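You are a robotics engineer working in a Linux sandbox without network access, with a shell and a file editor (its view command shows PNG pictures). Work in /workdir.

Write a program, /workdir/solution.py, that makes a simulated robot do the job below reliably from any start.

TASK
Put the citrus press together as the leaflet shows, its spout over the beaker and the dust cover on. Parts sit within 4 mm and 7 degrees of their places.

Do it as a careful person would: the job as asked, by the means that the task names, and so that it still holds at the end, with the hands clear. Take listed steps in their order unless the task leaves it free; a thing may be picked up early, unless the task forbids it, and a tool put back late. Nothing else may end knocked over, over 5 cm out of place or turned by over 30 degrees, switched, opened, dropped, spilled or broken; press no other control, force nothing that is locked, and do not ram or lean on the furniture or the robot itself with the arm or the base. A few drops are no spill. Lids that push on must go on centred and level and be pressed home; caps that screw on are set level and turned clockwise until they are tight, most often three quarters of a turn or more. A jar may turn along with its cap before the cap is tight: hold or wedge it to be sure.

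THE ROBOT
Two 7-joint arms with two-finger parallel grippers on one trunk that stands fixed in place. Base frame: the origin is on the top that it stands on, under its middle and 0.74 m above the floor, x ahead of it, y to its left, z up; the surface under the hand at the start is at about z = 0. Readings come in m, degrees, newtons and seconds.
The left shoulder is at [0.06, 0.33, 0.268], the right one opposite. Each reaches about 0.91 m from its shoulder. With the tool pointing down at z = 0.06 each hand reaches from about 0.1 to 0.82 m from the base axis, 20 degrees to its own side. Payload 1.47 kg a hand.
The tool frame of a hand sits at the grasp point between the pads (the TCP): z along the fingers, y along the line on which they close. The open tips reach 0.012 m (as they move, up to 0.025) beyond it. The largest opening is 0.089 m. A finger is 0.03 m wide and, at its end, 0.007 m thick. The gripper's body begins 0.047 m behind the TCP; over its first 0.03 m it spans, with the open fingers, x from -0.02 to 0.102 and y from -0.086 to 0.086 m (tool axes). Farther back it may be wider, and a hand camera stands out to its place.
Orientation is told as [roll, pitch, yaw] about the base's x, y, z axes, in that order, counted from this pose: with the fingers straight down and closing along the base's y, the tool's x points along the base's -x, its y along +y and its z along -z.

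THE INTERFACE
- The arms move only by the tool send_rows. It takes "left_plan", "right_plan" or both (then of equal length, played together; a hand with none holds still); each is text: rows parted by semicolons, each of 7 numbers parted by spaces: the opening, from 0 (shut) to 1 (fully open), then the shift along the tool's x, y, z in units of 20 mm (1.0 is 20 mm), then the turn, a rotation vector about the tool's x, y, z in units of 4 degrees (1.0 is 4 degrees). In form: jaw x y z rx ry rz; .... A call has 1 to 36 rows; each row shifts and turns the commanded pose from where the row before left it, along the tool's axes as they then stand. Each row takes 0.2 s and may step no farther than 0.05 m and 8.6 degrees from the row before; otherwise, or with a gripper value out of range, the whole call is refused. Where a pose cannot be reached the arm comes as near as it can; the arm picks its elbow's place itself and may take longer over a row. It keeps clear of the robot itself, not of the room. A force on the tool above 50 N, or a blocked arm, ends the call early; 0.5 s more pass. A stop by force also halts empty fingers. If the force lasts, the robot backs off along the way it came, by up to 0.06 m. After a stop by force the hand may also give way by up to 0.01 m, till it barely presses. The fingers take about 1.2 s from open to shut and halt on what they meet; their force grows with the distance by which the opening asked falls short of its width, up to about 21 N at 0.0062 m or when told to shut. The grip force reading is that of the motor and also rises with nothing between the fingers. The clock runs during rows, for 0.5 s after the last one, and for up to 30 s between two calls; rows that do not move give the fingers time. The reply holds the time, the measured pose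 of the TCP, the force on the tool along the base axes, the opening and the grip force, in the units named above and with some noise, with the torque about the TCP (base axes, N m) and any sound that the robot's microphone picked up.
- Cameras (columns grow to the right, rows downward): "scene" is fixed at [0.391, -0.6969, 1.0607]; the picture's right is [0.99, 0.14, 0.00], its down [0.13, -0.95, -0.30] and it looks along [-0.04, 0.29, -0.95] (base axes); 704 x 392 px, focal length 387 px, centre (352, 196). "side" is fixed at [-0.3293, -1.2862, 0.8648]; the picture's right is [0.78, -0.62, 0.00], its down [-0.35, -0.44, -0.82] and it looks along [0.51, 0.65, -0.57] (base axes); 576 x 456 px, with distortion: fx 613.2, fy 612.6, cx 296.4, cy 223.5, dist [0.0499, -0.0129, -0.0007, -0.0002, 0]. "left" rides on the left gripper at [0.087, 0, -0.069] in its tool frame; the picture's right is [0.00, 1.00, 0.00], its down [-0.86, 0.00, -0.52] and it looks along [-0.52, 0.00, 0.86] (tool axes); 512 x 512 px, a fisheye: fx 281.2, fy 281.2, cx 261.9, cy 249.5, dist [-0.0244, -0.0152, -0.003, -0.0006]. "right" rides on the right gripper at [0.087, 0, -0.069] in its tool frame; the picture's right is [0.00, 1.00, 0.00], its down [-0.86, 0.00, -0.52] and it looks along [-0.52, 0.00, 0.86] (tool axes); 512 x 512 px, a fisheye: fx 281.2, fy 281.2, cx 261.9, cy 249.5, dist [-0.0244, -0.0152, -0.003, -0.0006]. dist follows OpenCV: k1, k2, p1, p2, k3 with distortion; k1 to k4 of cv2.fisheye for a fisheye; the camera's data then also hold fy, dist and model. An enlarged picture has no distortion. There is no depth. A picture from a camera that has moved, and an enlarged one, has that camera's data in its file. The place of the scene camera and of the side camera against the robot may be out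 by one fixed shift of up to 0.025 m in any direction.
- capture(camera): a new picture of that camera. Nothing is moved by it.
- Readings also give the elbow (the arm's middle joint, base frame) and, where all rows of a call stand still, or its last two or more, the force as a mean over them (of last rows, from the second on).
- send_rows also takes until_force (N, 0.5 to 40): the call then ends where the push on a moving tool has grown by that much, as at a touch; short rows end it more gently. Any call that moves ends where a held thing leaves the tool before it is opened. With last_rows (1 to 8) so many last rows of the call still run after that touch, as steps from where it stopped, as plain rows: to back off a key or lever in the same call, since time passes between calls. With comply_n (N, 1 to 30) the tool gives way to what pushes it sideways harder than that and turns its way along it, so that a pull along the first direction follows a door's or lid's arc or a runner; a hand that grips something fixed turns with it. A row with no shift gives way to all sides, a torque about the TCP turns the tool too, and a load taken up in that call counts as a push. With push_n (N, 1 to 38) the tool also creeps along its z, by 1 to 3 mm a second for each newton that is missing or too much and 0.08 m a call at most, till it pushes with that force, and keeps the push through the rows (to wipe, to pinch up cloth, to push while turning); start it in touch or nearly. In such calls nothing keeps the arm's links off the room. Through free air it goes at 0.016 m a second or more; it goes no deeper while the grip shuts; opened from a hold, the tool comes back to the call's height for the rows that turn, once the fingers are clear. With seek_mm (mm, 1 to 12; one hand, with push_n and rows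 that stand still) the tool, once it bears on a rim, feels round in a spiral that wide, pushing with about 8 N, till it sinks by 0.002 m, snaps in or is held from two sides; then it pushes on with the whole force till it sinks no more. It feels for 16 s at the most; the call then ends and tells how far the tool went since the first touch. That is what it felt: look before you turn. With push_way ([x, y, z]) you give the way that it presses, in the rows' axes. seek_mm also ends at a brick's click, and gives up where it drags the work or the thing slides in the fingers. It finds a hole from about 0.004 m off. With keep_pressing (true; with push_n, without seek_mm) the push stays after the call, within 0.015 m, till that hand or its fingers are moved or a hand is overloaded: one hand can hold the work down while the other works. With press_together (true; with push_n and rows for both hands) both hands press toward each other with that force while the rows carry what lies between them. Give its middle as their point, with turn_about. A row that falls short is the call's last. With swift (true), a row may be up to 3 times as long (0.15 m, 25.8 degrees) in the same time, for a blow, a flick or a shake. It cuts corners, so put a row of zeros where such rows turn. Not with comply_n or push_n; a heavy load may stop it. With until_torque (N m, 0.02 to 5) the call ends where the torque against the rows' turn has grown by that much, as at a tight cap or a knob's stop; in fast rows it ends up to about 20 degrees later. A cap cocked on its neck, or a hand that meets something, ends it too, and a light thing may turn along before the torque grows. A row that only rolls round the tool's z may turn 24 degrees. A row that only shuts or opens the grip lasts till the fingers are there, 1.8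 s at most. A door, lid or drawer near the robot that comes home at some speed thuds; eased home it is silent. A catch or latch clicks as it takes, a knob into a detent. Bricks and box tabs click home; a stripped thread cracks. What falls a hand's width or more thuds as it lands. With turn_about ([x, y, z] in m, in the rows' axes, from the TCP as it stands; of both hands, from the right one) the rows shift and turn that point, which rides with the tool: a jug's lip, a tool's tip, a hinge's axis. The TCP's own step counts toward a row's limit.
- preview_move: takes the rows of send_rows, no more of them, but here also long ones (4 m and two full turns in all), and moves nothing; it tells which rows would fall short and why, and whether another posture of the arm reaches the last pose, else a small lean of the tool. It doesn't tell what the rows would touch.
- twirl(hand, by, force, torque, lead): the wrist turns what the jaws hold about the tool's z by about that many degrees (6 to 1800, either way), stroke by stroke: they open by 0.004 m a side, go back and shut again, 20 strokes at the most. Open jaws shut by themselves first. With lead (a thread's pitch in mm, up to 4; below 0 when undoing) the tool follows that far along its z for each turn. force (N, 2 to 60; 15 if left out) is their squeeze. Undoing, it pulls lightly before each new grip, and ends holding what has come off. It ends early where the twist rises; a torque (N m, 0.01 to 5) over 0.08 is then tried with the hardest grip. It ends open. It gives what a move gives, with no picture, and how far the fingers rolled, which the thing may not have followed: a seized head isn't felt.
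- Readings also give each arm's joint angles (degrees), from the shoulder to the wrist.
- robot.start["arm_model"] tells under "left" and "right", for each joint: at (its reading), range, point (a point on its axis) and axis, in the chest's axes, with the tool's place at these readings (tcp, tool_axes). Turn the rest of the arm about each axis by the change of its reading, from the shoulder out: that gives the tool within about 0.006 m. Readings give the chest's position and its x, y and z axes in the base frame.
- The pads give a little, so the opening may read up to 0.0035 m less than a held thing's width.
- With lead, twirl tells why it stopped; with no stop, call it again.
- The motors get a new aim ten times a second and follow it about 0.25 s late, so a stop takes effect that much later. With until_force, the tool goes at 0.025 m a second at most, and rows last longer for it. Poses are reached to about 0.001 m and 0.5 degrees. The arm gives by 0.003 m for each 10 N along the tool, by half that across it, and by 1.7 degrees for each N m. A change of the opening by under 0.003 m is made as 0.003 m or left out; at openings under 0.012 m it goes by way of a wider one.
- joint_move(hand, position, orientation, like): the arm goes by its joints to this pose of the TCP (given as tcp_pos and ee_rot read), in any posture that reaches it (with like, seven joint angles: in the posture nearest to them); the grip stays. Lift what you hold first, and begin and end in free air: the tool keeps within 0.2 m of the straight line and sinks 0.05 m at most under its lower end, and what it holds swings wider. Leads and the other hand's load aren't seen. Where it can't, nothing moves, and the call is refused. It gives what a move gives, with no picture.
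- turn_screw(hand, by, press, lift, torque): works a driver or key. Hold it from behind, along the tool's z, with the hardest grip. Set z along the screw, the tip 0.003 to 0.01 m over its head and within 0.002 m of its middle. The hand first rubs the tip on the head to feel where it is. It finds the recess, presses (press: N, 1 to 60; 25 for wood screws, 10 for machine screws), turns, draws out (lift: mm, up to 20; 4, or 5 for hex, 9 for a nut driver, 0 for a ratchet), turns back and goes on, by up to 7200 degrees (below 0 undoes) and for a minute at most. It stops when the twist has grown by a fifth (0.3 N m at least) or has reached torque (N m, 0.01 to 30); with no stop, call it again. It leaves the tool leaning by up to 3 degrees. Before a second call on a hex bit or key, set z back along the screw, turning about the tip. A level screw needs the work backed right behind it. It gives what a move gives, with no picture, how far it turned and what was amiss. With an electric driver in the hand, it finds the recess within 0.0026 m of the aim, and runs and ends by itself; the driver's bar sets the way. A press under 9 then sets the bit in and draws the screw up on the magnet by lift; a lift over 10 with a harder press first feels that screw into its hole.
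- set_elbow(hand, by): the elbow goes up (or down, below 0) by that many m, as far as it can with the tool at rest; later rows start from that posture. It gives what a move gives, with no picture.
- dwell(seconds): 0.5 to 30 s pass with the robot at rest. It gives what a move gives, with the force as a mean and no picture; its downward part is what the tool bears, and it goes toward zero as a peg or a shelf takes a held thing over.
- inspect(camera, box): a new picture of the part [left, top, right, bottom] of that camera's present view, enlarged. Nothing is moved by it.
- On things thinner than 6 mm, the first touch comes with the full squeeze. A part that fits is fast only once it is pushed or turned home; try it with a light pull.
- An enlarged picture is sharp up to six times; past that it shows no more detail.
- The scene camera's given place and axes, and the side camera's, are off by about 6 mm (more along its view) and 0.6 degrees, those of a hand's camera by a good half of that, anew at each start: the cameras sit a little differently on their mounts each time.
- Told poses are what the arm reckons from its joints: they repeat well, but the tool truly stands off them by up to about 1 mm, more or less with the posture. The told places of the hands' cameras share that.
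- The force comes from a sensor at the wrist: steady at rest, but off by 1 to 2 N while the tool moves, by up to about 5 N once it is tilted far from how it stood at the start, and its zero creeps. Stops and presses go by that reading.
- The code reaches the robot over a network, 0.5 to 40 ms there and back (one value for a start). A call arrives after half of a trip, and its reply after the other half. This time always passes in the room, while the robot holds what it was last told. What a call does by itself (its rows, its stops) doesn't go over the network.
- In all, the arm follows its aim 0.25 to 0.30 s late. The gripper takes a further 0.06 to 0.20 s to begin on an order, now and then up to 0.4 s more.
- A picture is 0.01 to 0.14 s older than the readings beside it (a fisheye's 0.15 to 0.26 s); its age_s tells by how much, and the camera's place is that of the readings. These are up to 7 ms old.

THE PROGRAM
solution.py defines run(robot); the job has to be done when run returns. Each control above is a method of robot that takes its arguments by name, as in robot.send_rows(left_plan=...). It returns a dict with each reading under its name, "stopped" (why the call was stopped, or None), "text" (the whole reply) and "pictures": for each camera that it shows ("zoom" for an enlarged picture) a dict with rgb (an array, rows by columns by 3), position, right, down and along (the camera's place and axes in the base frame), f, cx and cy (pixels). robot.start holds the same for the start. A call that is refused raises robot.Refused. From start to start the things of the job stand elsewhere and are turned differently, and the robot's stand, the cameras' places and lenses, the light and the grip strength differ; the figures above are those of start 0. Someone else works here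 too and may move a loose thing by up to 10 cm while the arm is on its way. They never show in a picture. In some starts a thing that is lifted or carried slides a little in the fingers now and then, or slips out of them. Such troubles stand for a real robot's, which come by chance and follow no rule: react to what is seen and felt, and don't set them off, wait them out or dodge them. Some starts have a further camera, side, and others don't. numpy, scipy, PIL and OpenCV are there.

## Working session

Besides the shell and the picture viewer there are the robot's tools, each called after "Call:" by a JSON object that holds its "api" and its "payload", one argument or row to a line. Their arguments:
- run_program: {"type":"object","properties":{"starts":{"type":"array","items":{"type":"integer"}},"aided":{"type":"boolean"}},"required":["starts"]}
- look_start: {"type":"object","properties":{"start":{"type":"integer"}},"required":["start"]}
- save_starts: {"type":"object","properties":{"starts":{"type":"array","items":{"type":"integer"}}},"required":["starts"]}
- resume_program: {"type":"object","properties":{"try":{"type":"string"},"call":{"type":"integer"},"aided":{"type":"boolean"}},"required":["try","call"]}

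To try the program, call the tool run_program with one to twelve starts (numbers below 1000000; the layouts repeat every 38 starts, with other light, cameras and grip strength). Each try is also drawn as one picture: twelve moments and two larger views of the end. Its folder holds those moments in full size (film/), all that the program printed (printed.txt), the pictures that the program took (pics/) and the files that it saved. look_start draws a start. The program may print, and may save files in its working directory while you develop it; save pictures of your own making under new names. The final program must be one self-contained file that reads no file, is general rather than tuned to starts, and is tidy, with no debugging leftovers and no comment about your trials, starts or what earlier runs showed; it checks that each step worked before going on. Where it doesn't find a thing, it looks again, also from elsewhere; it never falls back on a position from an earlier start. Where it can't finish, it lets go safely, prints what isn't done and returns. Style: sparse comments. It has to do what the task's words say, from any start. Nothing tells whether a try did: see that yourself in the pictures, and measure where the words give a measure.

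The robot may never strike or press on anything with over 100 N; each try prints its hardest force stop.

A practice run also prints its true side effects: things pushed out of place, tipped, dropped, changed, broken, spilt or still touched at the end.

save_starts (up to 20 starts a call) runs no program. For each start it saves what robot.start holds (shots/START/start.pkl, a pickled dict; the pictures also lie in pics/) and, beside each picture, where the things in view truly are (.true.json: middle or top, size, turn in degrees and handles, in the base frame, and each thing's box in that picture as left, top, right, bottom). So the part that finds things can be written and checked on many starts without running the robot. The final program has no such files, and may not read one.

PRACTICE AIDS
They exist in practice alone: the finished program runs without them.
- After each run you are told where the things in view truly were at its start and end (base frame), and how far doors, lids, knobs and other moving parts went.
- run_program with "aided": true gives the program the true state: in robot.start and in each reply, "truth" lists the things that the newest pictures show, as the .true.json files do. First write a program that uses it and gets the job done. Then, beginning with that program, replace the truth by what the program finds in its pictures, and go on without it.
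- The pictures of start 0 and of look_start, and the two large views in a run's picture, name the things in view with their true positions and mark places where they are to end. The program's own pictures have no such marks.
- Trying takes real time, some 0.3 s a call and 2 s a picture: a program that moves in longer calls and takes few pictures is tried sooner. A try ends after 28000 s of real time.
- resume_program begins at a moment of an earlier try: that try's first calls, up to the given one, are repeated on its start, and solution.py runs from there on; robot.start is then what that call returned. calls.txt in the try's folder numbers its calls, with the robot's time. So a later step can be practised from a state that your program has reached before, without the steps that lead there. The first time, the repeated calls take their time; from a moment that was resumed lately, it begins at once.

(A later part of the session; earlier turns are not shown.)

View /workdir/runs/002_start0/pics/001_zoom.png

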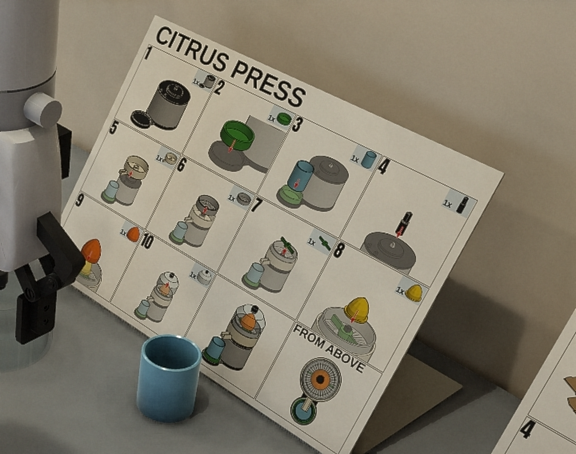

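View /workdir/runs/002_start0/pics/003_zoom.png

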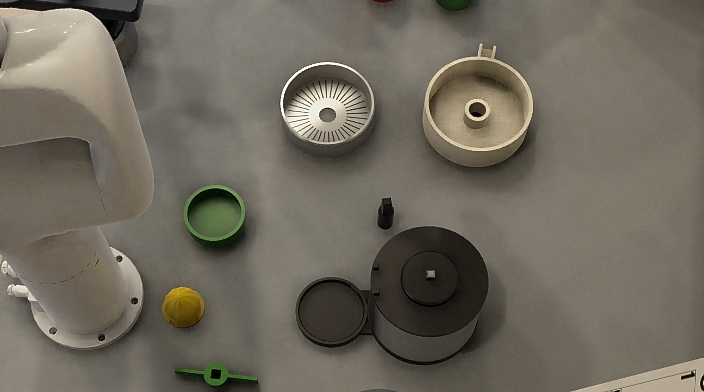

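View /workdir/runs/002_start0/pics/005_zoom.png

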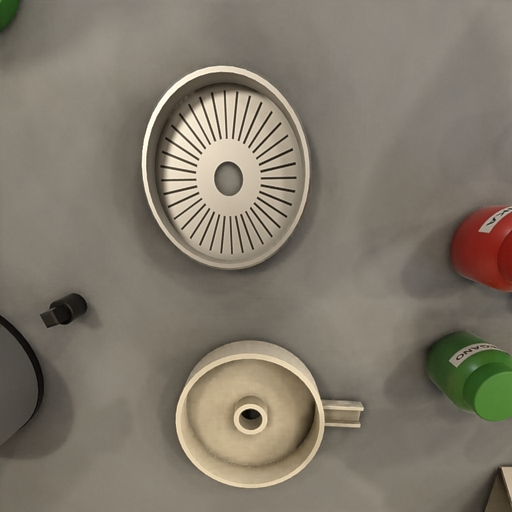

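View /workdir/runs/002_start0/film.png

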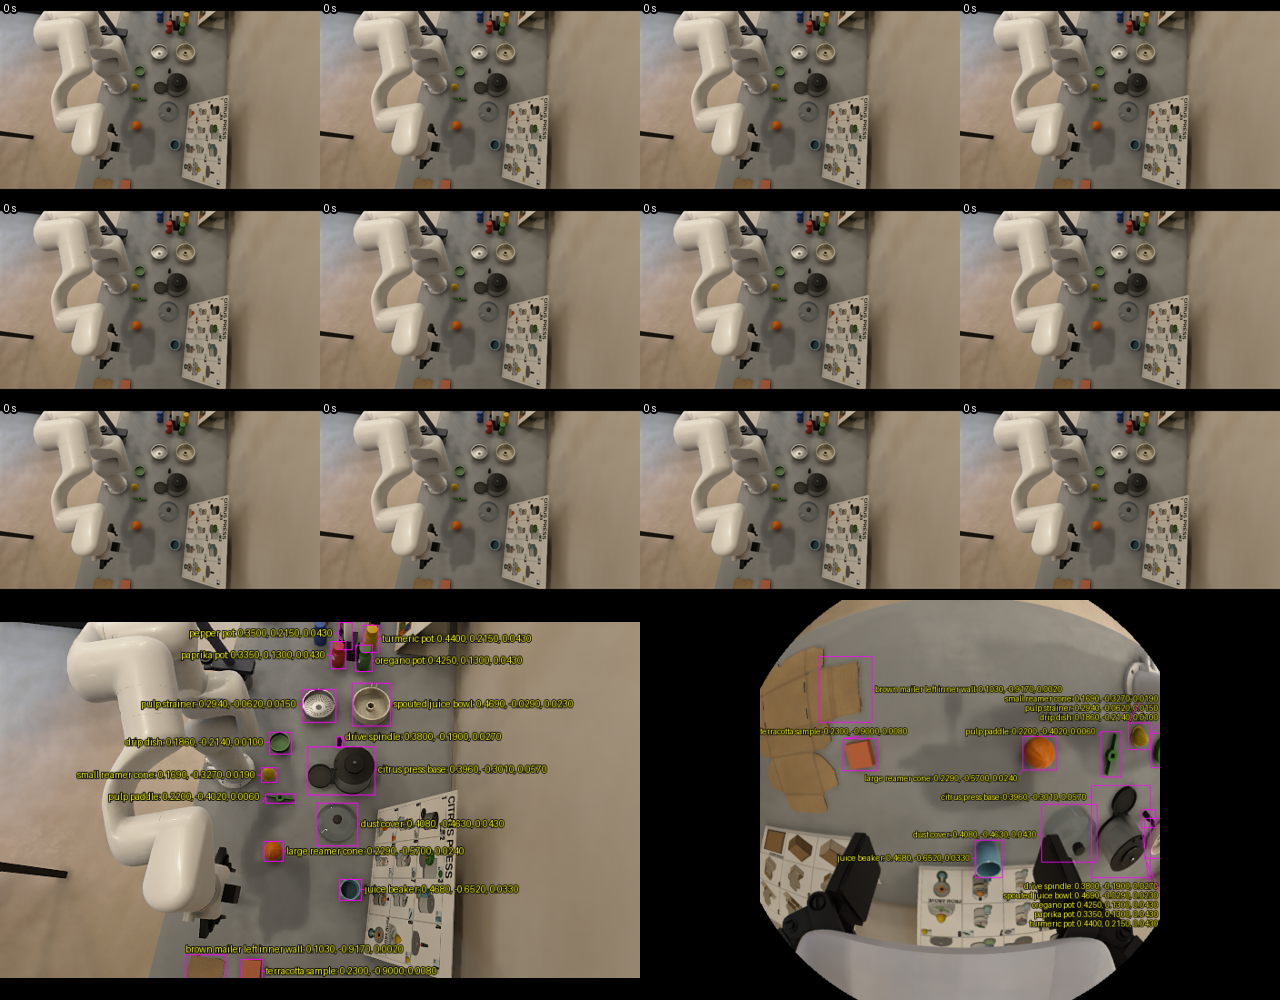

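```bash
cd /workdir; cat > /tmp/a.py <<'EOF'
import pickle, json, glob, numpy as np
from PIL import Image
names=['citrus press base','drip dish','juice beaker','drive spindle','spouted juice bowl','pulp strainer','pulp paddle','small reamer cone','large reamer cone','dust cover']
for s in range(20):
    st=pickle.load(open(f'shots/{s}/start.pkl','rb'))
    T={}
    for f in glob.glob(f'shots/{s}/pics/*.true.json'):
        for t in json.load(open(f))['things']: T[t['name']]=t
    print('==',s,list(st['pictures']), st['left_tcp_pos'],st['left_ee_rot'],st['right_tcp_pos'],st['right_ee_rot'], st['chest position'], st['pictures']['scene']['position'], st['pictures']['scene']['rgb'].shape, st['pictures']['right']['rgb'].shape,st['pictures']['right'].get('model'))
    for n in names:
        t=T.get(n)
        print('   ',n, t and (t['centre'],t['size'],t['yaw']))
    print('    others',[n for n in T if n not in names])
EOF
python3 /tmp/a.py | cut -c1-260
```

```text
== 0 ['scene', 'right', 'left', 'side'] [0.3895, -0.0407, 0.3063] [0.0, 0.0, 0.0] [0.187, -0.7101, 0.2978] [-0.1, 0.0, 0.2] [0.0, -0.0001, 0.2681] [ 0.391  -0.6969  1.0607] (392, 704, 3) (512, 512, 3) fisheye
    citrus press base ([0.396, -0.301, 0.057], [0.124, 0.204, 0.113], -81.0)
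    drip dish ([0.186, -0.214, 0.01], [0.07, 0.07, 0.019], -125.0)
    juice beaker ([0.468, -0.652, 0.033], [0.057, 0.056, 0.066], 21.0)
    drive spindle ([0.38, -0.19, 0.027], [0.018, 0.018, 0.053], -73.0)
    spouted juice bowl ([0.469, -0.029, 0.023], [0.124, 0.162, 0.045], 177.0)
    pulp strainer ([0.294, -0.062, 0.015], [0.112, 0.112, 0.03], -29.0)
    pulp paddle ([0.22, -0.402, 0.006], [0.092, 0.026, 0.012], -179.0)
    small reamer cone ([0.169, -0.327, 0.019], [0.048, 0.048, 0.038], -138.0)
    large reamer cone ([0.229, -0.57, 0.024], [0.057, 0.057, 0.048], 174.0)
    dust cover ([0.408, -0.463, 0.043], [0.123, 0.123, 0.086], -98.0)
    others ['oregano pot', 'paprika pot', 'terracotta sample', 'brown mailer left inner wall', 'pepper pot', 'turmeric pot']
== 1 ['scene', 'right', 'left', 'side'] [0.3534, 0.1685, 0.3728] [0.0, 0.0, 0.0] [0.363, -0.1472, 0.3199] [0.0, 0.0, 0.0] [-0.0001, -0.0, 0.2681] [ 0.0934 -0.0601  1.1177] (392, 704, 3) (512, 512, 3) fisheye
    citrus press base ([0.388, 0.099, 0.057], [0.124, 0.204, 0.113], -96.0)
    drip dish ([0.255, 0.222, 0.01], [0.07, 0.07, 0.019], -92.0)
    juice beaker ([0.096, -0.081, 0.033], [0.057, 0.056, 0.066], -68.0)
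    drive spindle ([0.268, -0.244, 0.027], [0.018, 0.018, 0.053], 83.0)
    spouted juice bowl ([0.508, 0.265, 0.023], [0.124, 0.162, 0.045], -82.0)
    pulp strainer ([0.217, 0.367, 0.015], [0.112, 0.112, 0.03], -126.0)
    pulp paddle ([0.38, -0.254, 0.006], [0.092, 0.026, 0.012], -173.0)
    small reamer cone ([0.309, -0.121, 0.019], [0.048, 0.048, 0.038], -18.0)
    large reamer cone ([0.151, 0.076, 0.024], [0.057, 0.057, 0.048], -92.0)
    dust cover ([0.445, -0.1, 0.043], [0.123, 0.123, 0.086], -94.0)
    others ['leaflet']
== 2 ['scene', 'right', 'left', 'side'] [0.3832, 0.0833, 0.3358] [0.1, 0.0, 0.2] [0.3247, -0.2183, 0.358] [-0.1, 0.0, 0.1] [0.0001, -0.0002, 0.2678] [-0.0799 -0.0074  0.7634] (392, 704, 3) (512, 512, 3) fisheye
    citrus press base ([0.578, 0.079, 0.057], [0.124, 0.204, 0.113], 92.0)
    drip dish ([0.191, -0.018, 0.01], [0.07, 0.07, 0.019], -39.0)
    juice beaker ([0.29, -0.403, 0.033], [0.057, 0.056, 0.066], 142.0)
    drive spindle ([0.25, 0.148, 0.027], [0.018, 0.018, 0.053], 0.0)
    spouted juice bowl ([0.486, 0.28, 0.023], [0.124, 0.162, 0.045], -60.0)
    pulp strainer ([0.126, 0.198, 0.015], [0.112, 0.112, 0.03], -104.0)
    pulp paddle ([0.275, -0.193, 0.006], [0.092, 0.026, 0.012], 58.0)
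    small reamer cone ([0.37, -0.236, 0.019], [0.048, 0.048, 0.038], 99.0)
    large reamer cone ([0.137, -0.234, 0.024], [0.057, 0.057, 0.048], 16.0)
    dust cover ([0.395, -0.118, 0.043], [0.123, 0.123, 0.086], -85.0)
    others ['leaflet']
== 3 ['scene', 'right', 'left', 'side'] [0.3845, 0.0734, 0.3737] [0.0, 0.0, 0.0] [0.4026, -0.2275, 0.2935] [0.0, 0.0, -0.1] [0.0, -0.0002, 0.2679] [0.0262 0.1355 1.4325] (392, 704, 3) (512, 512, 3) fisheye
    citrus press base ([0.383, 0.033, 0.057], [0.124, 0.204, 0.113], -98.0)
    drip dish ([0.166, 0.156, 0.01], [0.07, 0.07, 0.019], -23.0)
    juice beaker ([0.416, -0.315, 0.033], [0.057, 0.056, 0.066], 0.0)
    drive spindle ([0.48, -0.275, 0.027], [0.018, 0.018, 0.053], -7.0)
    spouted juice bowl ([0.484, 0.235, 0.023], [0.124, 0.162, 0.045], 25.0)
    pulp strainer ([0.217, 0.291, 0.015], [0.112, 0.112, 0.03], 15.0)
    pulp paddle ([0.187, -0.049, 0.006], [0.092, 0.026, 0.012], -70.0)
    small reamer cone ([0.142, -0.21, 0.019], [0.048, 0.048, 0.038], 175.0)
    large reamer cone ([0.271, -0.229, 0.024], [0.057, 0.057, 0.048], 120.0)
    dust cover ([0.39, -0.13, 0.043], [0.123, 0.123, 0.086], -87.0)
    others ['leaflet']
== 4 ['scene', 'right', 'left', 'side'] [0.3579, 0.1596, 0.3392] [0.0, -0.2, -0.3] [0.4149, -0.2048, 0.3038] [0.0, -0.1, -0.1] [0.0002, 0.0001, 0.2681] [ 0.0273 -0.1428  1.1271] (392, 704, 3) (512, 512, 3) fisheye
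    citrus press base ([0.375, 0.034, 0.057], [0.124, 0.204, 0.113], -86.0)
    drip dish ([0.186, -0.171, 0.01], [0.07, 0.07, 0.019], 157.0)
    juice beaker ([0.422, -0.349, 0.033], [0.057, 0.056, 0.066], -54.0)
    drive spindle ([0.235, -0.019, 0.027], [0.018, 0.018, 0.053], -157.0)
    spouted juice bowl ([0.46, 0.287, 0.023], [0.124, 0.162, 0.045], -8.0)
    pulp strainer ([0.282, 0.222, 0.015], [0.112, 0.112, 0.03], -94.0)
    pulp paddle ([0.155, 0.057, 0.006], [0.092, 0.026, 0.012], 139.0)
    small reamer cone ([0.333, -0.114, 0.019], [0.048, 0.048, 0.038], 95.0)
    large reamer cone ([0.309, -0.239, 0.024], [0.057, 0.057, 0.048], 173.0)
    dust cover ([0.435, -0.155, 0.043], [0.123, 0.123, 0.086], -90.0)
    others ['leaflet', 'paprika pot', 'oregano pot']
== 5 ['scene', 'right', 'left', 'side'] [0.3695, 0.131, 0.3735] [-0.1, 0.0, 0.1] [0.3671, -0.1351, 0.3389] [0.0, 0.0, 0.1] [0.0, 0.0, 0.2681] [0.0573 0.0525 1.0766] (392, 704, 3) (512, 512, 3) fisheye
    citrus press base ([0.361, 0.139, 0.057], [0.124, 0.204, 0.113], 122.0)
    drip dish ([0.169, 0.078, 0.01], [0.07, 0.07, 0.019], 178.0)
    juice beaker ([0.303, -0.099, 0.033], [0.057, 0.056, 0.066], 169.0)
    drive spindle ([0.208, 0.313, 0.027], [0.018, 0.018, 0.053], 98.0)
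    spouted juice bowl ([0.5, 0.361, 0.023], [0.124, 0.162, 0.045], 78.0)
    pulp strainer ([0.295, 0.357, 0.015], [0.112, 0.112, 0.03], -92.0)
    pulp paddle ([0.355, -0.315, 0.006], [0.092, 0.026, 0.012], 179.0)
    small reamer cone ([0.197, -0.026, 0.019], [0.048, 0.048, 0.038], -58.0)
    large reamer cone ([0.254, -0.218, 0.024], [0.057, 0.057, 0.048], -19.0)
    dust cover ([0.435, -0.099, 0.043], [0.123, 0.123, 0.086], -64.0)
    others ['leaflet']
== 6 ['scene', 'right', 'left', 'side'] [0.3824, 0.0849, 0.3757] [0.0, 0.0, 0.0] [0.3417, -0.1915, 0.3817] [0.0, 0.0, 0.0] [0.0001, -0.0, 0.2681] [-0.1083  0.1611  1.406 ] (392, 704, 3) (512, 512, 3) fisheye
    citrus press base ([0.438, -0.089, 0.057], [0.124, 0.204, 0.113], -179.0)
    drip dish ([0.356, 0.083, 0.01], [0.07, 0.07, 0.019], 9.0)
    juice beaker ([0.275, -0.087, 0.033], [0.057, 0.056, 0.066], -58.0)
    drive spindle ([0.314, 0.201, 0.027], [0.018, 0.018, 0.053], 25.0)
    spouted juice bowl ([0.539, 0.194, 0.023], [0.124, 0.162, 0.045], -79.0)
    pulp strainer ([0.285, 0.299, 0.015], [0.112, 0.112, 0.03], -84.0)
    pulp paddle ([0.187, 0.099, 0.006], [0.092, 0.026, 0.012], -134.0)
    small reamer cone ([0.282, -0.204, 0.019], [0.048, 0.048, 0.038], 132.0)
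    large reamer cone ([0.41, -0.271, 0.024], [0.057, 0.057, 0.048], -74.0)
    dust cover ([0.129, -0.105, 0.043], [0.123, 0.123, 0.086], -85.0)
    others ['leaflet']
== 7 ['scene', 'right', 'left', 'side'] [0.3797, 0.0993, 0.3071] [-0.1, 0.1, 0.1] [0.3497, -0.1781, 0.3552] [0.0, 0.0, -0.1] [-0.0, -0.0, 0.268] [-0.0808 -0.007   0.7625] (392, 704, 3) (512, 512, 3) fisheye
    citrus press base ([0.452, 0.056, 0.057], [0.124, 0.204, 0.113], -100.0)
    drip dish ([0.158, 0.08, 0.01], [0.07, 0.07, 0.019], 165.0)
    juice beaker ([0.417, -0.341, 0.033], [0.057, 0.056, 0.066], -157.0)
    drive spindle ([0.224, -0.087, 0.027], [0.018, 0.018, 0.053], 135.0)
    spouted juice bowl ([0.432, 0.274, 0.023], [0.124, 0.162, 0.045], -157.0)
    pulp strainer ([0.224, 0.267, 0.015], [0.112, 0.112, 0.03], -87.0)
    pulp paddle ([0.213, -0.241, 0.006], [0.092, 0.026, 0.012], 158.0)
    small reamer cone ([0.258, 0.057, 0.019], [0.048, 0.048, 0.038], 105.0)
    large reamer cone ([0.125, -0.026, 0.024], [0.057, 0.057, 0.048], 38.0)
    dust cover ([0.424, -0.128, 0.043], [0.123, 0.123, 0.086], -83.0)
    others ['leaflet', 'paprika pot', 'oregano pot']
== 8 ['scene', 'right', 'left', 'side'] [0.3729, 0.1193, 0.3158] [0.1, 0.0, -0.1] [0.3394, -0.1955, 0.3517] [-0.1, 0.0, 0.1] [0.0002, 0.0002, 0.268] [-0.1217 -0.104   1.4294] (392, 704, 3) (512, 512, 3) fisheye
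    citrus press base ([0.174, 0.009, 0.057], [0.124, 0.204, 0.113], 177.0)
    drip dish ([0.155, 0.217, 0.01], [0.07, 0.07, 0.019], 48.0)
    juice beaker ([0.395, -0.013, 0.033], [0.057, 0.056, 0.066], -160.0)
    drive spindle ([0.363, -0.419, 0.027], [0.018, 0.018, 0.053], 116.0)
    spouted juice bowl ([0.496, 0.145, 0.023], [0.124, 0.162, 0.045], 11.0)
    pulp strainer ([0.324, 0.265, 0.015], [0.112, 0.112, 0.03], -80.0)
    pulp paddle ([0.315, 0.032, 0.006], [0.092, 0.026, 0.012], 73.0)
    small reamer cone ([0.175, -0.174, 0.019], [0.048, 0.048, 0.038], 20.0)
    large reamer cone ([0.233, -0.269, 0.024], [0.057, 0.057, 0.048], -118.0)
    dust cover ([0.372, -0.193, 0.043], [0.123, 0.123, 0.086], -91.0)
    others ['leaflet', 'paprika pot', 'oregano pot']
== 9 ['scene', 'right', 'left', 'side'] [0.3857, 0.0679, 0.3568] [0.0, 0.0, 0.0] [0.389, -0.251, 0.3046] [0.0, 0.0, -0.1] [0.0001, 0.0001, 0.2679] [-0.0491 -0.0334  1.1083] (392, 704, 3) (512, 512, 3) fisheye
    citrus press base ([0.394, -0.014, 0.057], [0.124, 0.204, 0.113], -89.0)
    drip dish ([0.186, 0.052, 0.01], [0.07, 0.07, 0.019], -70.0)
    juice beaker ([0.267, -0.192, 0.033], [0.057, 0.056, 0.066], -79.0)
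    drive spindle ([0.363, -0.369, 0.027], [0.018, 0.018, 0.053], 13.0)
    spouted juice bowl ([0.475, 0.195, 0.023], [0.124, 0.162, 0.045], 1.0)
    pulp strainer ([0.184, 0.192, 0.015], [0.112, 0.112, 0.03], -29.0)
    pulp paddle ([0.105, -0.153, 0.006], [0.092, 0.026, 0.012], -163.0)
    small reamer cone ([0.339, -0.309, 0.019], [0.048, 0.048, 0.038], -65.0)
    large reamer cone ([0.436, -0.296, 0.024], [0.057, 0.057, 0.048], 24.0)
    dust cover ([0.419, -0.155, 0.043], [0.123, 0.123, 0.086], -89.0)
    others ['leaflet']
== 10 ['scene', 'right', 'left', 'side'] [0.3176, 0.0423, 0.3868] [0.0, 0.0, 0.0] [0.3966, -0.238, 0.3278] [0.0, 0.0, 0.0] [-0.0001, -0.0001, 0.2679] [-0.0092 -0.1295  1.091 ] (392, 704, 3) (512, 512, 3) fisheye
    citrus press base ([0.375, -0.002, 0.057], [0.124, 0.204, 0.113], -89.0)
    drip dish ([0.174, 0.114, 0.01], [0.07, 0.07, 0.019], -42.0)
    juice beaker ([0.313, -0.344, 0.033], [0.057, 0.056, 0.066], -140.0)
    drive spindle ([0.29, -0.21, 0.027], [0.018, 0.018, 0.053], 7.0)
    spouted juice bowl ([0.608, 0.079, 0.023], [0.124, 0.162, 0.045], -101.0)
    pulp strainer ([0.315, 0.247, 0.015], [0.112, 0.112, 0.03], 82.0)
    pulp paddle ([0.091, -0.074, 0.006], [0.092, 0.026, 0.012], 157.0)
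    small reamer cone ([0.205, -0.29, 0.019], [0.048, 0.048, 0.038], 110.0)
    large reamer cone ([0.192, -0.084, 0.024], [0.057, 0.057, 0.048], 66.0)
    dust cover ([0.43, -0.181, 0.043], [0.123, 0.123, 0.086], 172.0)
    others ['leaflet']
== 11 ['scene', 'right', 'left', 'side'] [0.3755, 0.1113, 0.3416] [0.0, 0.0, 0.0] [0.4151, -0.2047, 0.2961] [0.0, -0.1, 0.0] [0.0001, 0.0, 0.2681] [ 0.2218 -0.2497  1.1029] (392, 704, 3) (512, 512, 3) fisheye
    citrus press base ([0.375, 0.01, 0.057], [0.124, 0.204, 0.113], -90.0)
    drip dish ([0.396, 0.141, 0.01], [0.07, 0.07, 0.019], 143.0)
    juice beaker ([0.071, -0.17, 0.033], [0.057, 0.056, 0.066], 146.0)
    drive spindle ([0.121, -0.249, 0.027], [0.018, 0.018, 0.053], -23.0)
    spouted juice bowl ([0.555, 0.188, 0.023], [0.124, 0.162, 0.045], 169.0)
    pulp strainer ([0.334, 0.285, 0.015], [0.112, 0.112, 0.03], -156.0)
    pulp paddle ([0.206, 0.074, 0.006], [0.092, 0.026, 0.012], 166.0)
    small reamer cone ([0.238, -0.105, 0.019], [0.048, 0.048, 0.038], 174.0)
    large reamer cone ([0.229, -0.278, 0.024], [0.057, 0.057, 0.048], -37.0)
    dust cover ([0.405, -0.205, 0.043], [0.123, 0.123, 0.086], -104.0)
    others ['leaflet', 'paprika pot', 'oregano pot']
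== 12 ['scene', 'right', 'left', 'side'] [0.3583, 0.1579, 0.3283] [0.0, 0.0, 0.0] [0.4442, -0.1292, 0.2921] [-0.1, 0.0, 0.1] [0.0002, -0.0, 0.2679] [-0.0252  0.1405  1.0414] (392, 704, 3) (512, 512, 3) fisheye
    citrus press base ([0.384, 0.113, 0.057], [0.124, 0.204, 0.113], -89.0)
    drip dish ([0.165, 0.092, 0.01], [0.07, 0.07, 0.019], -115.0)
    juice beaker ([0.416, -0.271, 0.033], [0.057, 0.056, 0.066], 19.0)
    drive spindle ([0.211, 0.223, 0.027], [0.018, 0.018, 0.053], -174.0)
    spouted juice bowl ([0.494, 0.297, 0.023], [0.124, 0.162, 0.045], -149.0)
    pulp strainer ([0.289, 0.371, 0.015], [0.112, 0.112, 0.03], -113.0)
    pulp paddle ([0.242, -0.036, 0.006], [0.092, 0.026, 0.012], -3.0)
    small reamer cone ([0.218, -0.264, 0.019], [0.048, 0.048, 0.038], -65.0)
    large reamer cone ([0.238, -0.154, 0.024], [0.057, 0.057, 0.048], -74.0)
    dust cover ([0.416, -0.071, 0.043], [0.123, 0.123, 0.086], -88.0)
    others ['leaflet']
== 13 ['scene', 'right', 'left', 'side'] [0.4626, -0.018, 0.3433] [0.0, 0.0, 0.0] [0.0682, -0.7304, 0.3011] [0.0, 0.0, 0.0] [0.0, 0.0, 0.2682] [ 0.05   -0.6044  1.0201] (392, 704, 3) (512, 512, 3) fisheye
    citrus press base ([0.351, -0.359, 0.057], [0.124, 0.204, 0.113], 89.0)
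    drip dish ([0.333, -0.138, 0.01], [0.07, 0.07, 0.019], -146.0)
    juice beaker ([0.421, -0.51, 0.033], [0.057, 0.056, 0.066], 105.0)
    drive spindle ([0.224, -0.267, 0.027], [0.018, 0.018, 0.053], 81.0)
    spouted juice bowl ([0.532, -0.107, 0.023], [0.124, 0.162, 0.045], 94.0)
    pulp strainer ([0.283, 0.001, 0.015], [0.112, 0.112, 0.03], -113.0)
    pulp paddle ([0.185, -0.396, 0.006], [0.092, 0.026, 0.012], -116.0)
    small reamer cone ([0.332, -0.521, 0.019], [0.048, 0.048, 0.038], -63.0)
    large reamer cone ([0.4, -0.686, 0.024], [0.057, 0.057, 0.048], 161.0)
    dust cover ([0.177, -0.53, 0.043], [0.123, 0.123, 0.086], -171.0)
    others ['oregano pot', 'brown mailer left inner wall', 'terracotta sample', 'brown mailer left wall top', 'paprika pot', 'turmeric pot']
== 14 ['scene', 'right', 'left', 'side'] [0.385, -0.0722, 0.3083] [-0.1, -0.1, 0.0] [0.0679, -0.7306, 0.2862] [0.0, 0.0, 0.0] [-0.0, -0.0001, 0.2678] [ 0.493  -0.1535  1.0963] (392, 704, 3) (512, 512, 3) fisheye
    citrus press base ([0.481, -0.219, 0.057], [0.124, 0.204, 0.113], -85.0)
    drip dish ([0.129, -0.15, 0.01], [0.07, 0.07, 0.019], -52.0)
    juice beaker ([0.2, -0.581, 0.033], [0.057, 0.056, 0.066], 165.0)
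    drive spindle ([0.251, -0.514, 0.027], [0.018, 0.018, 0.053], 112.0)
    spouted juice bowl ([0.473, 0.014, 0.023], [0.124, 0.162, 0.045], 178.0)
    pulp strainer ([0.2, -0.021, 0.015], [0.112, 0.112, 0.03], 172.0)
    pulp paddle ([0.334, -0.529, 0.006], [0.092, 0.026, 0.012], 106.0)
    small reamer cone ([0.183, -0.414, 0.019], [0.048, 0.048, 0.038], 17.0)
    large reamer cone ([0.434, -0.538, 0.024], [0.057, 0.057, 0.048], 141.0)
    dust cover ([0.382, -0.404, 0.043], [0.123, 0.123, 0.086], -90.0)
    others ['brown mailer left inner wall', 'brown mailer left wall top', 'terracotta sample', 'brown mailer left outer wall', 'brown mailer left front ear', 'oregano pot']
== 15 ['scene', 'right', 'left', 'side'] [0.4203, 0.1931, 0.3042] [0.0, 0.0, 0.0] [0.4372, -0.1512, 0.2947] [0.0, 0.0, 0.1] [-0.0, -0.0001, 0.268] [-0.0969 -0.021   1.0783] (392, 704, 3) (512, 512, 3) fisheye
    citrus press base ([0.51, 0.051, 0.057], [0.124, 0.204, 0.113], -97.0)
    drip dish ([0.102, 0.06, 0.01], [0.07, 0.07, 0.019], 110.0)
    juice beaker ([0.143, -0.105, 0.033], [0.057, 0.056, 0.066], -112.0)
    drive spindle ([0.301, -0.004, 0.027], [0.018, 0.018, 0.053], 123.0)
    spouted juice bowl ([0.493, 0.222, 0.023], [0.124, 0.162, 0.045], 103.0)
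    pulp strainer ([0.26, 0.249, 0.015], [0.112, 0.112, 0.03], 13.0)
    pulp paddle ([0.107, -0.033, 0.006], [0.092, 0.026, 0.012], -175.0)
    small reamer cone ([0.307, -0.355, 0.019], [0.048, 0.048, 0.038], 3.0)
    large reamer cone ([0.207, -0.234, 0.024], [0.057, 0.057, 0.048], -92.0)
    dust cover ([0.338, -0.135, 0.043], [0.123, 0.123, 0.086], 66.0)
    others ['leaflet', 'oregano pot', 'paprika pot', 'turmeric pot', 'pepper pot', 'juniper pot']
== 16 ['scene', 'right', 'left', 'side'] [0.4629, -0.0023, 0.3277] [0.0, 0.0, 0.0] [0.0681, -0.7303, 0.339] [0.0, 0.0, 0.0] [0.0, 0.0002, 0.268] [ 0.3778 -0.3194  1.087 ] (392, 704, 3) (512, 512, 3) fisheye
    citrus press base ([0.383, -0.3, 0.057], [0.124, 0.204, 0.113], -73.0)
    drip dish ([0.174, -0.329, 0.01], [0.07, 0.07, 0.019], -23.0)
    juice beaker ([0.345, -0.605, 0.033], [0.057, 0.056, 0.066], 167.0)
    drive spindle ([0.201, -0.641, 0.027], [0.018, 0.018, 0.053], 41.0)
    spouted juice bowl ([0.374, -0.083, 0.023], [0.124, 0.162, 0.045], -43.0)
    pulp strainer ([0.136, -0.093, 0.015], [0.112, 0.112, 0.03], 175.0)
    pulp paddle ([0.322, -0.706, 0.006], [0.092, 0.026, 0.012], -97.0)
    small reamer cone ([0.216, -0.445, 0.019], [0.048, 0.048, 0.038], -62.0)
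    large reamer cone ([0.183, -0.536, 0.024], [0.057, 0.057, 0.048], -100.0)
    dust cover ([0.384, -0.48, 0.043], [0.123, 0.123, 0.086], -88.0)
    others ['oregano pot', 'turmeric pot', 'paprika pot', 'pepper pot', 'brown mailer left inner wall', 'terracotta sample']
== 17 ['scene', 'right', 'left', 'side'] [0.4995, 0.0162, 0.2923] [0.0, 0.0, -0.1] [0.3364, -0.3178, 0.3512] [0.0, 0.0, 0.0] [0.0, -0.0001, 0.268] [ 0.5648 -0.2304  1.0246] (392, 704, 3) (512, 512, 3) fisheye
    citrus press base ([0.379, -0.096, 0.057], [0.124, 0.204, 0.113], -85.0)
    drip dish ([0.193, 0.024, 0.01], [0.07, 0.07, 0.019], 143.0)
    juice beaker ([0.466, -0.448, 0.033], [0.057, 0.056, 0.066], -175.0)
    drive spindle ([0.172, -0.132, 0.027], [0.018, 0.018, 0.053], 106.0)
    spouted juice bowl ([0.573, 0.086, 0.023], [0.124, 0.162, 0.045], -94.0)
    pulp strainer ([0.213, 0.186, 0.015], [0.112, 0.112, 0.03], -165.0)
    pulp paddle ([0.336, -0.416, 0.006], [0.092, 0.026, 0.012], -119.0)
    small reamer cone ([0.255, -0.247, 0.019], [0.048, 0.048, 0.038], -125.0)
    large reamer cone ([0.07, -0.13, 0.024], [0.057, 0.057, 0.048], 54.0)
    dust cover ([0.434, -0.273, 0.043], [0.123, 0.123, 0.086], -94.0)
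    others ['leaflet', 'oregano pot', 'paprika pot']
== 18 ['scene', 'right', 'left', 'side'] [0.436, 0.1553, 0.2881] [0.0, 0.0, 0.0] [0.4423, -0.1361, 0.2832] [0.0, 0.0, 0.0] [0.0001, -0.0001, 0.2679] [-0.0522  0.0521  1.0613] (392, 704, 3) (512, 512, 3) fisheye
    citrus press base ([0.4, 0.093, 0.057], [0.124, 0.204, 0.113], -92.0)
    drip dish ([0.308, 0.22, 0.01], [0.07, 0.07, 0.019], -92.0)
    juice beaker ([0.205, 0.015, 0.033], [0.057, 0.056, 0.066], 43.0)
    drive spindle ([0.202, 0.356, 0.027], [0.018, 0.018, 0.053], 51.0)
    spouted juice bowl ([0.488, 0.327, 0.023], [0.124, 0.162, 0.045], -4.0)
    pulp strainer ([0.312, 0.335, 0.015], [0.112, 0.112, 0.03], -88.0)
    pulp paddle ([0.451, -0.261, 0.006], [0.092, 0.026, 0.012], 67.0)
    small reamer cone ([0.237, 0.132, 0.019], [0.048, 0.048, 0.038], 31.0)
    large reamer cone ([0.309, -0.21, 0.024], [0.057, 0.057, 0.048], -94.0)
    dust cover ([0.404, -0.064, 0.043], [0.123, 0.123, 0.086], -89.0)
    others ['leaflet']
== 19 ['scene', 'right', 'left', 'side'] [0.3863, 0.0642, 0.3312] [0.0, 0.0, 0.0] [0.3742, -0.2727, 0.3547] [0.0, 0.0, -0.1] [0.0001, 0.0001, 0.268] [-0.0214  0.0248  1.0581] (392, 704, 3) (512, 512, 3) fisheye
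    citrus press base ([0.424, 0.056, 0.057], [0.124, 0.204, 0.113], -88.0)
    drip dish ([0.211, 0.022, 0.01], [0.07, 0.07, 0.019], 49.0)
    juice beaker ([0.469, -0.263, 0.033], [0.057, 0.056, 0.066], 141.0)
    drive spindle ([0.293, 0.106, 0.027], [0.018, 0.018, 0.053], -170.0)
    spouted juice bowl ([0.505, 0.27, 0.023], [0.124, 0.162, 0.045], 92.0)
    pulp strainer ([0.271, 0.274, 0.015], [0.112, 0.112, 0.03], 42.0)
    pulp paddle ([0.239, -0.235, 0.006], [0.092, 0.026, 0.012], -128.0)
    small reamer cone ([0.272, -0.116, 0.019], [0.048, 0.048, 0.038], 100.0)
    large reamer cone ([0.35, -0.275, 0.024], [0.057, 0.057, 0.048], -3.0)
    dust cover ([0.448, -0.124, 0.043], [0.123, 0.123, 0.086], -91.0)
    others ['leaflet']
```

```bash
cd /workdir; mkdir -p tmp; cat > /tmp/b.py <<'EOF'
import pickle, numpy as np
from PIL import Image, ImageDraw
for k,rng in enumerate([range(0,6),range(6,12),range(12,20)]):
    W=Image.new('RGB',(704*2,392*((len(rng)+1)//2)))
    for i,s in enumerate(rng):
        st=pickle.load(open(f'shots/{s}/start.pkl','rb'))
        im=Image.fromarray(st['pictures']['scene']['rgb']); im.thumbnail((704,392)); ImageDraw.Draw(im).text((5,5),str(s),fill='yellow')
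        W.paste(im,((i%2)*704,(i//2)*392))
    W.save(f'tmp/sc{k}.png')
EOF
python3 /tmp/b.py
```

```text
(no output)
```

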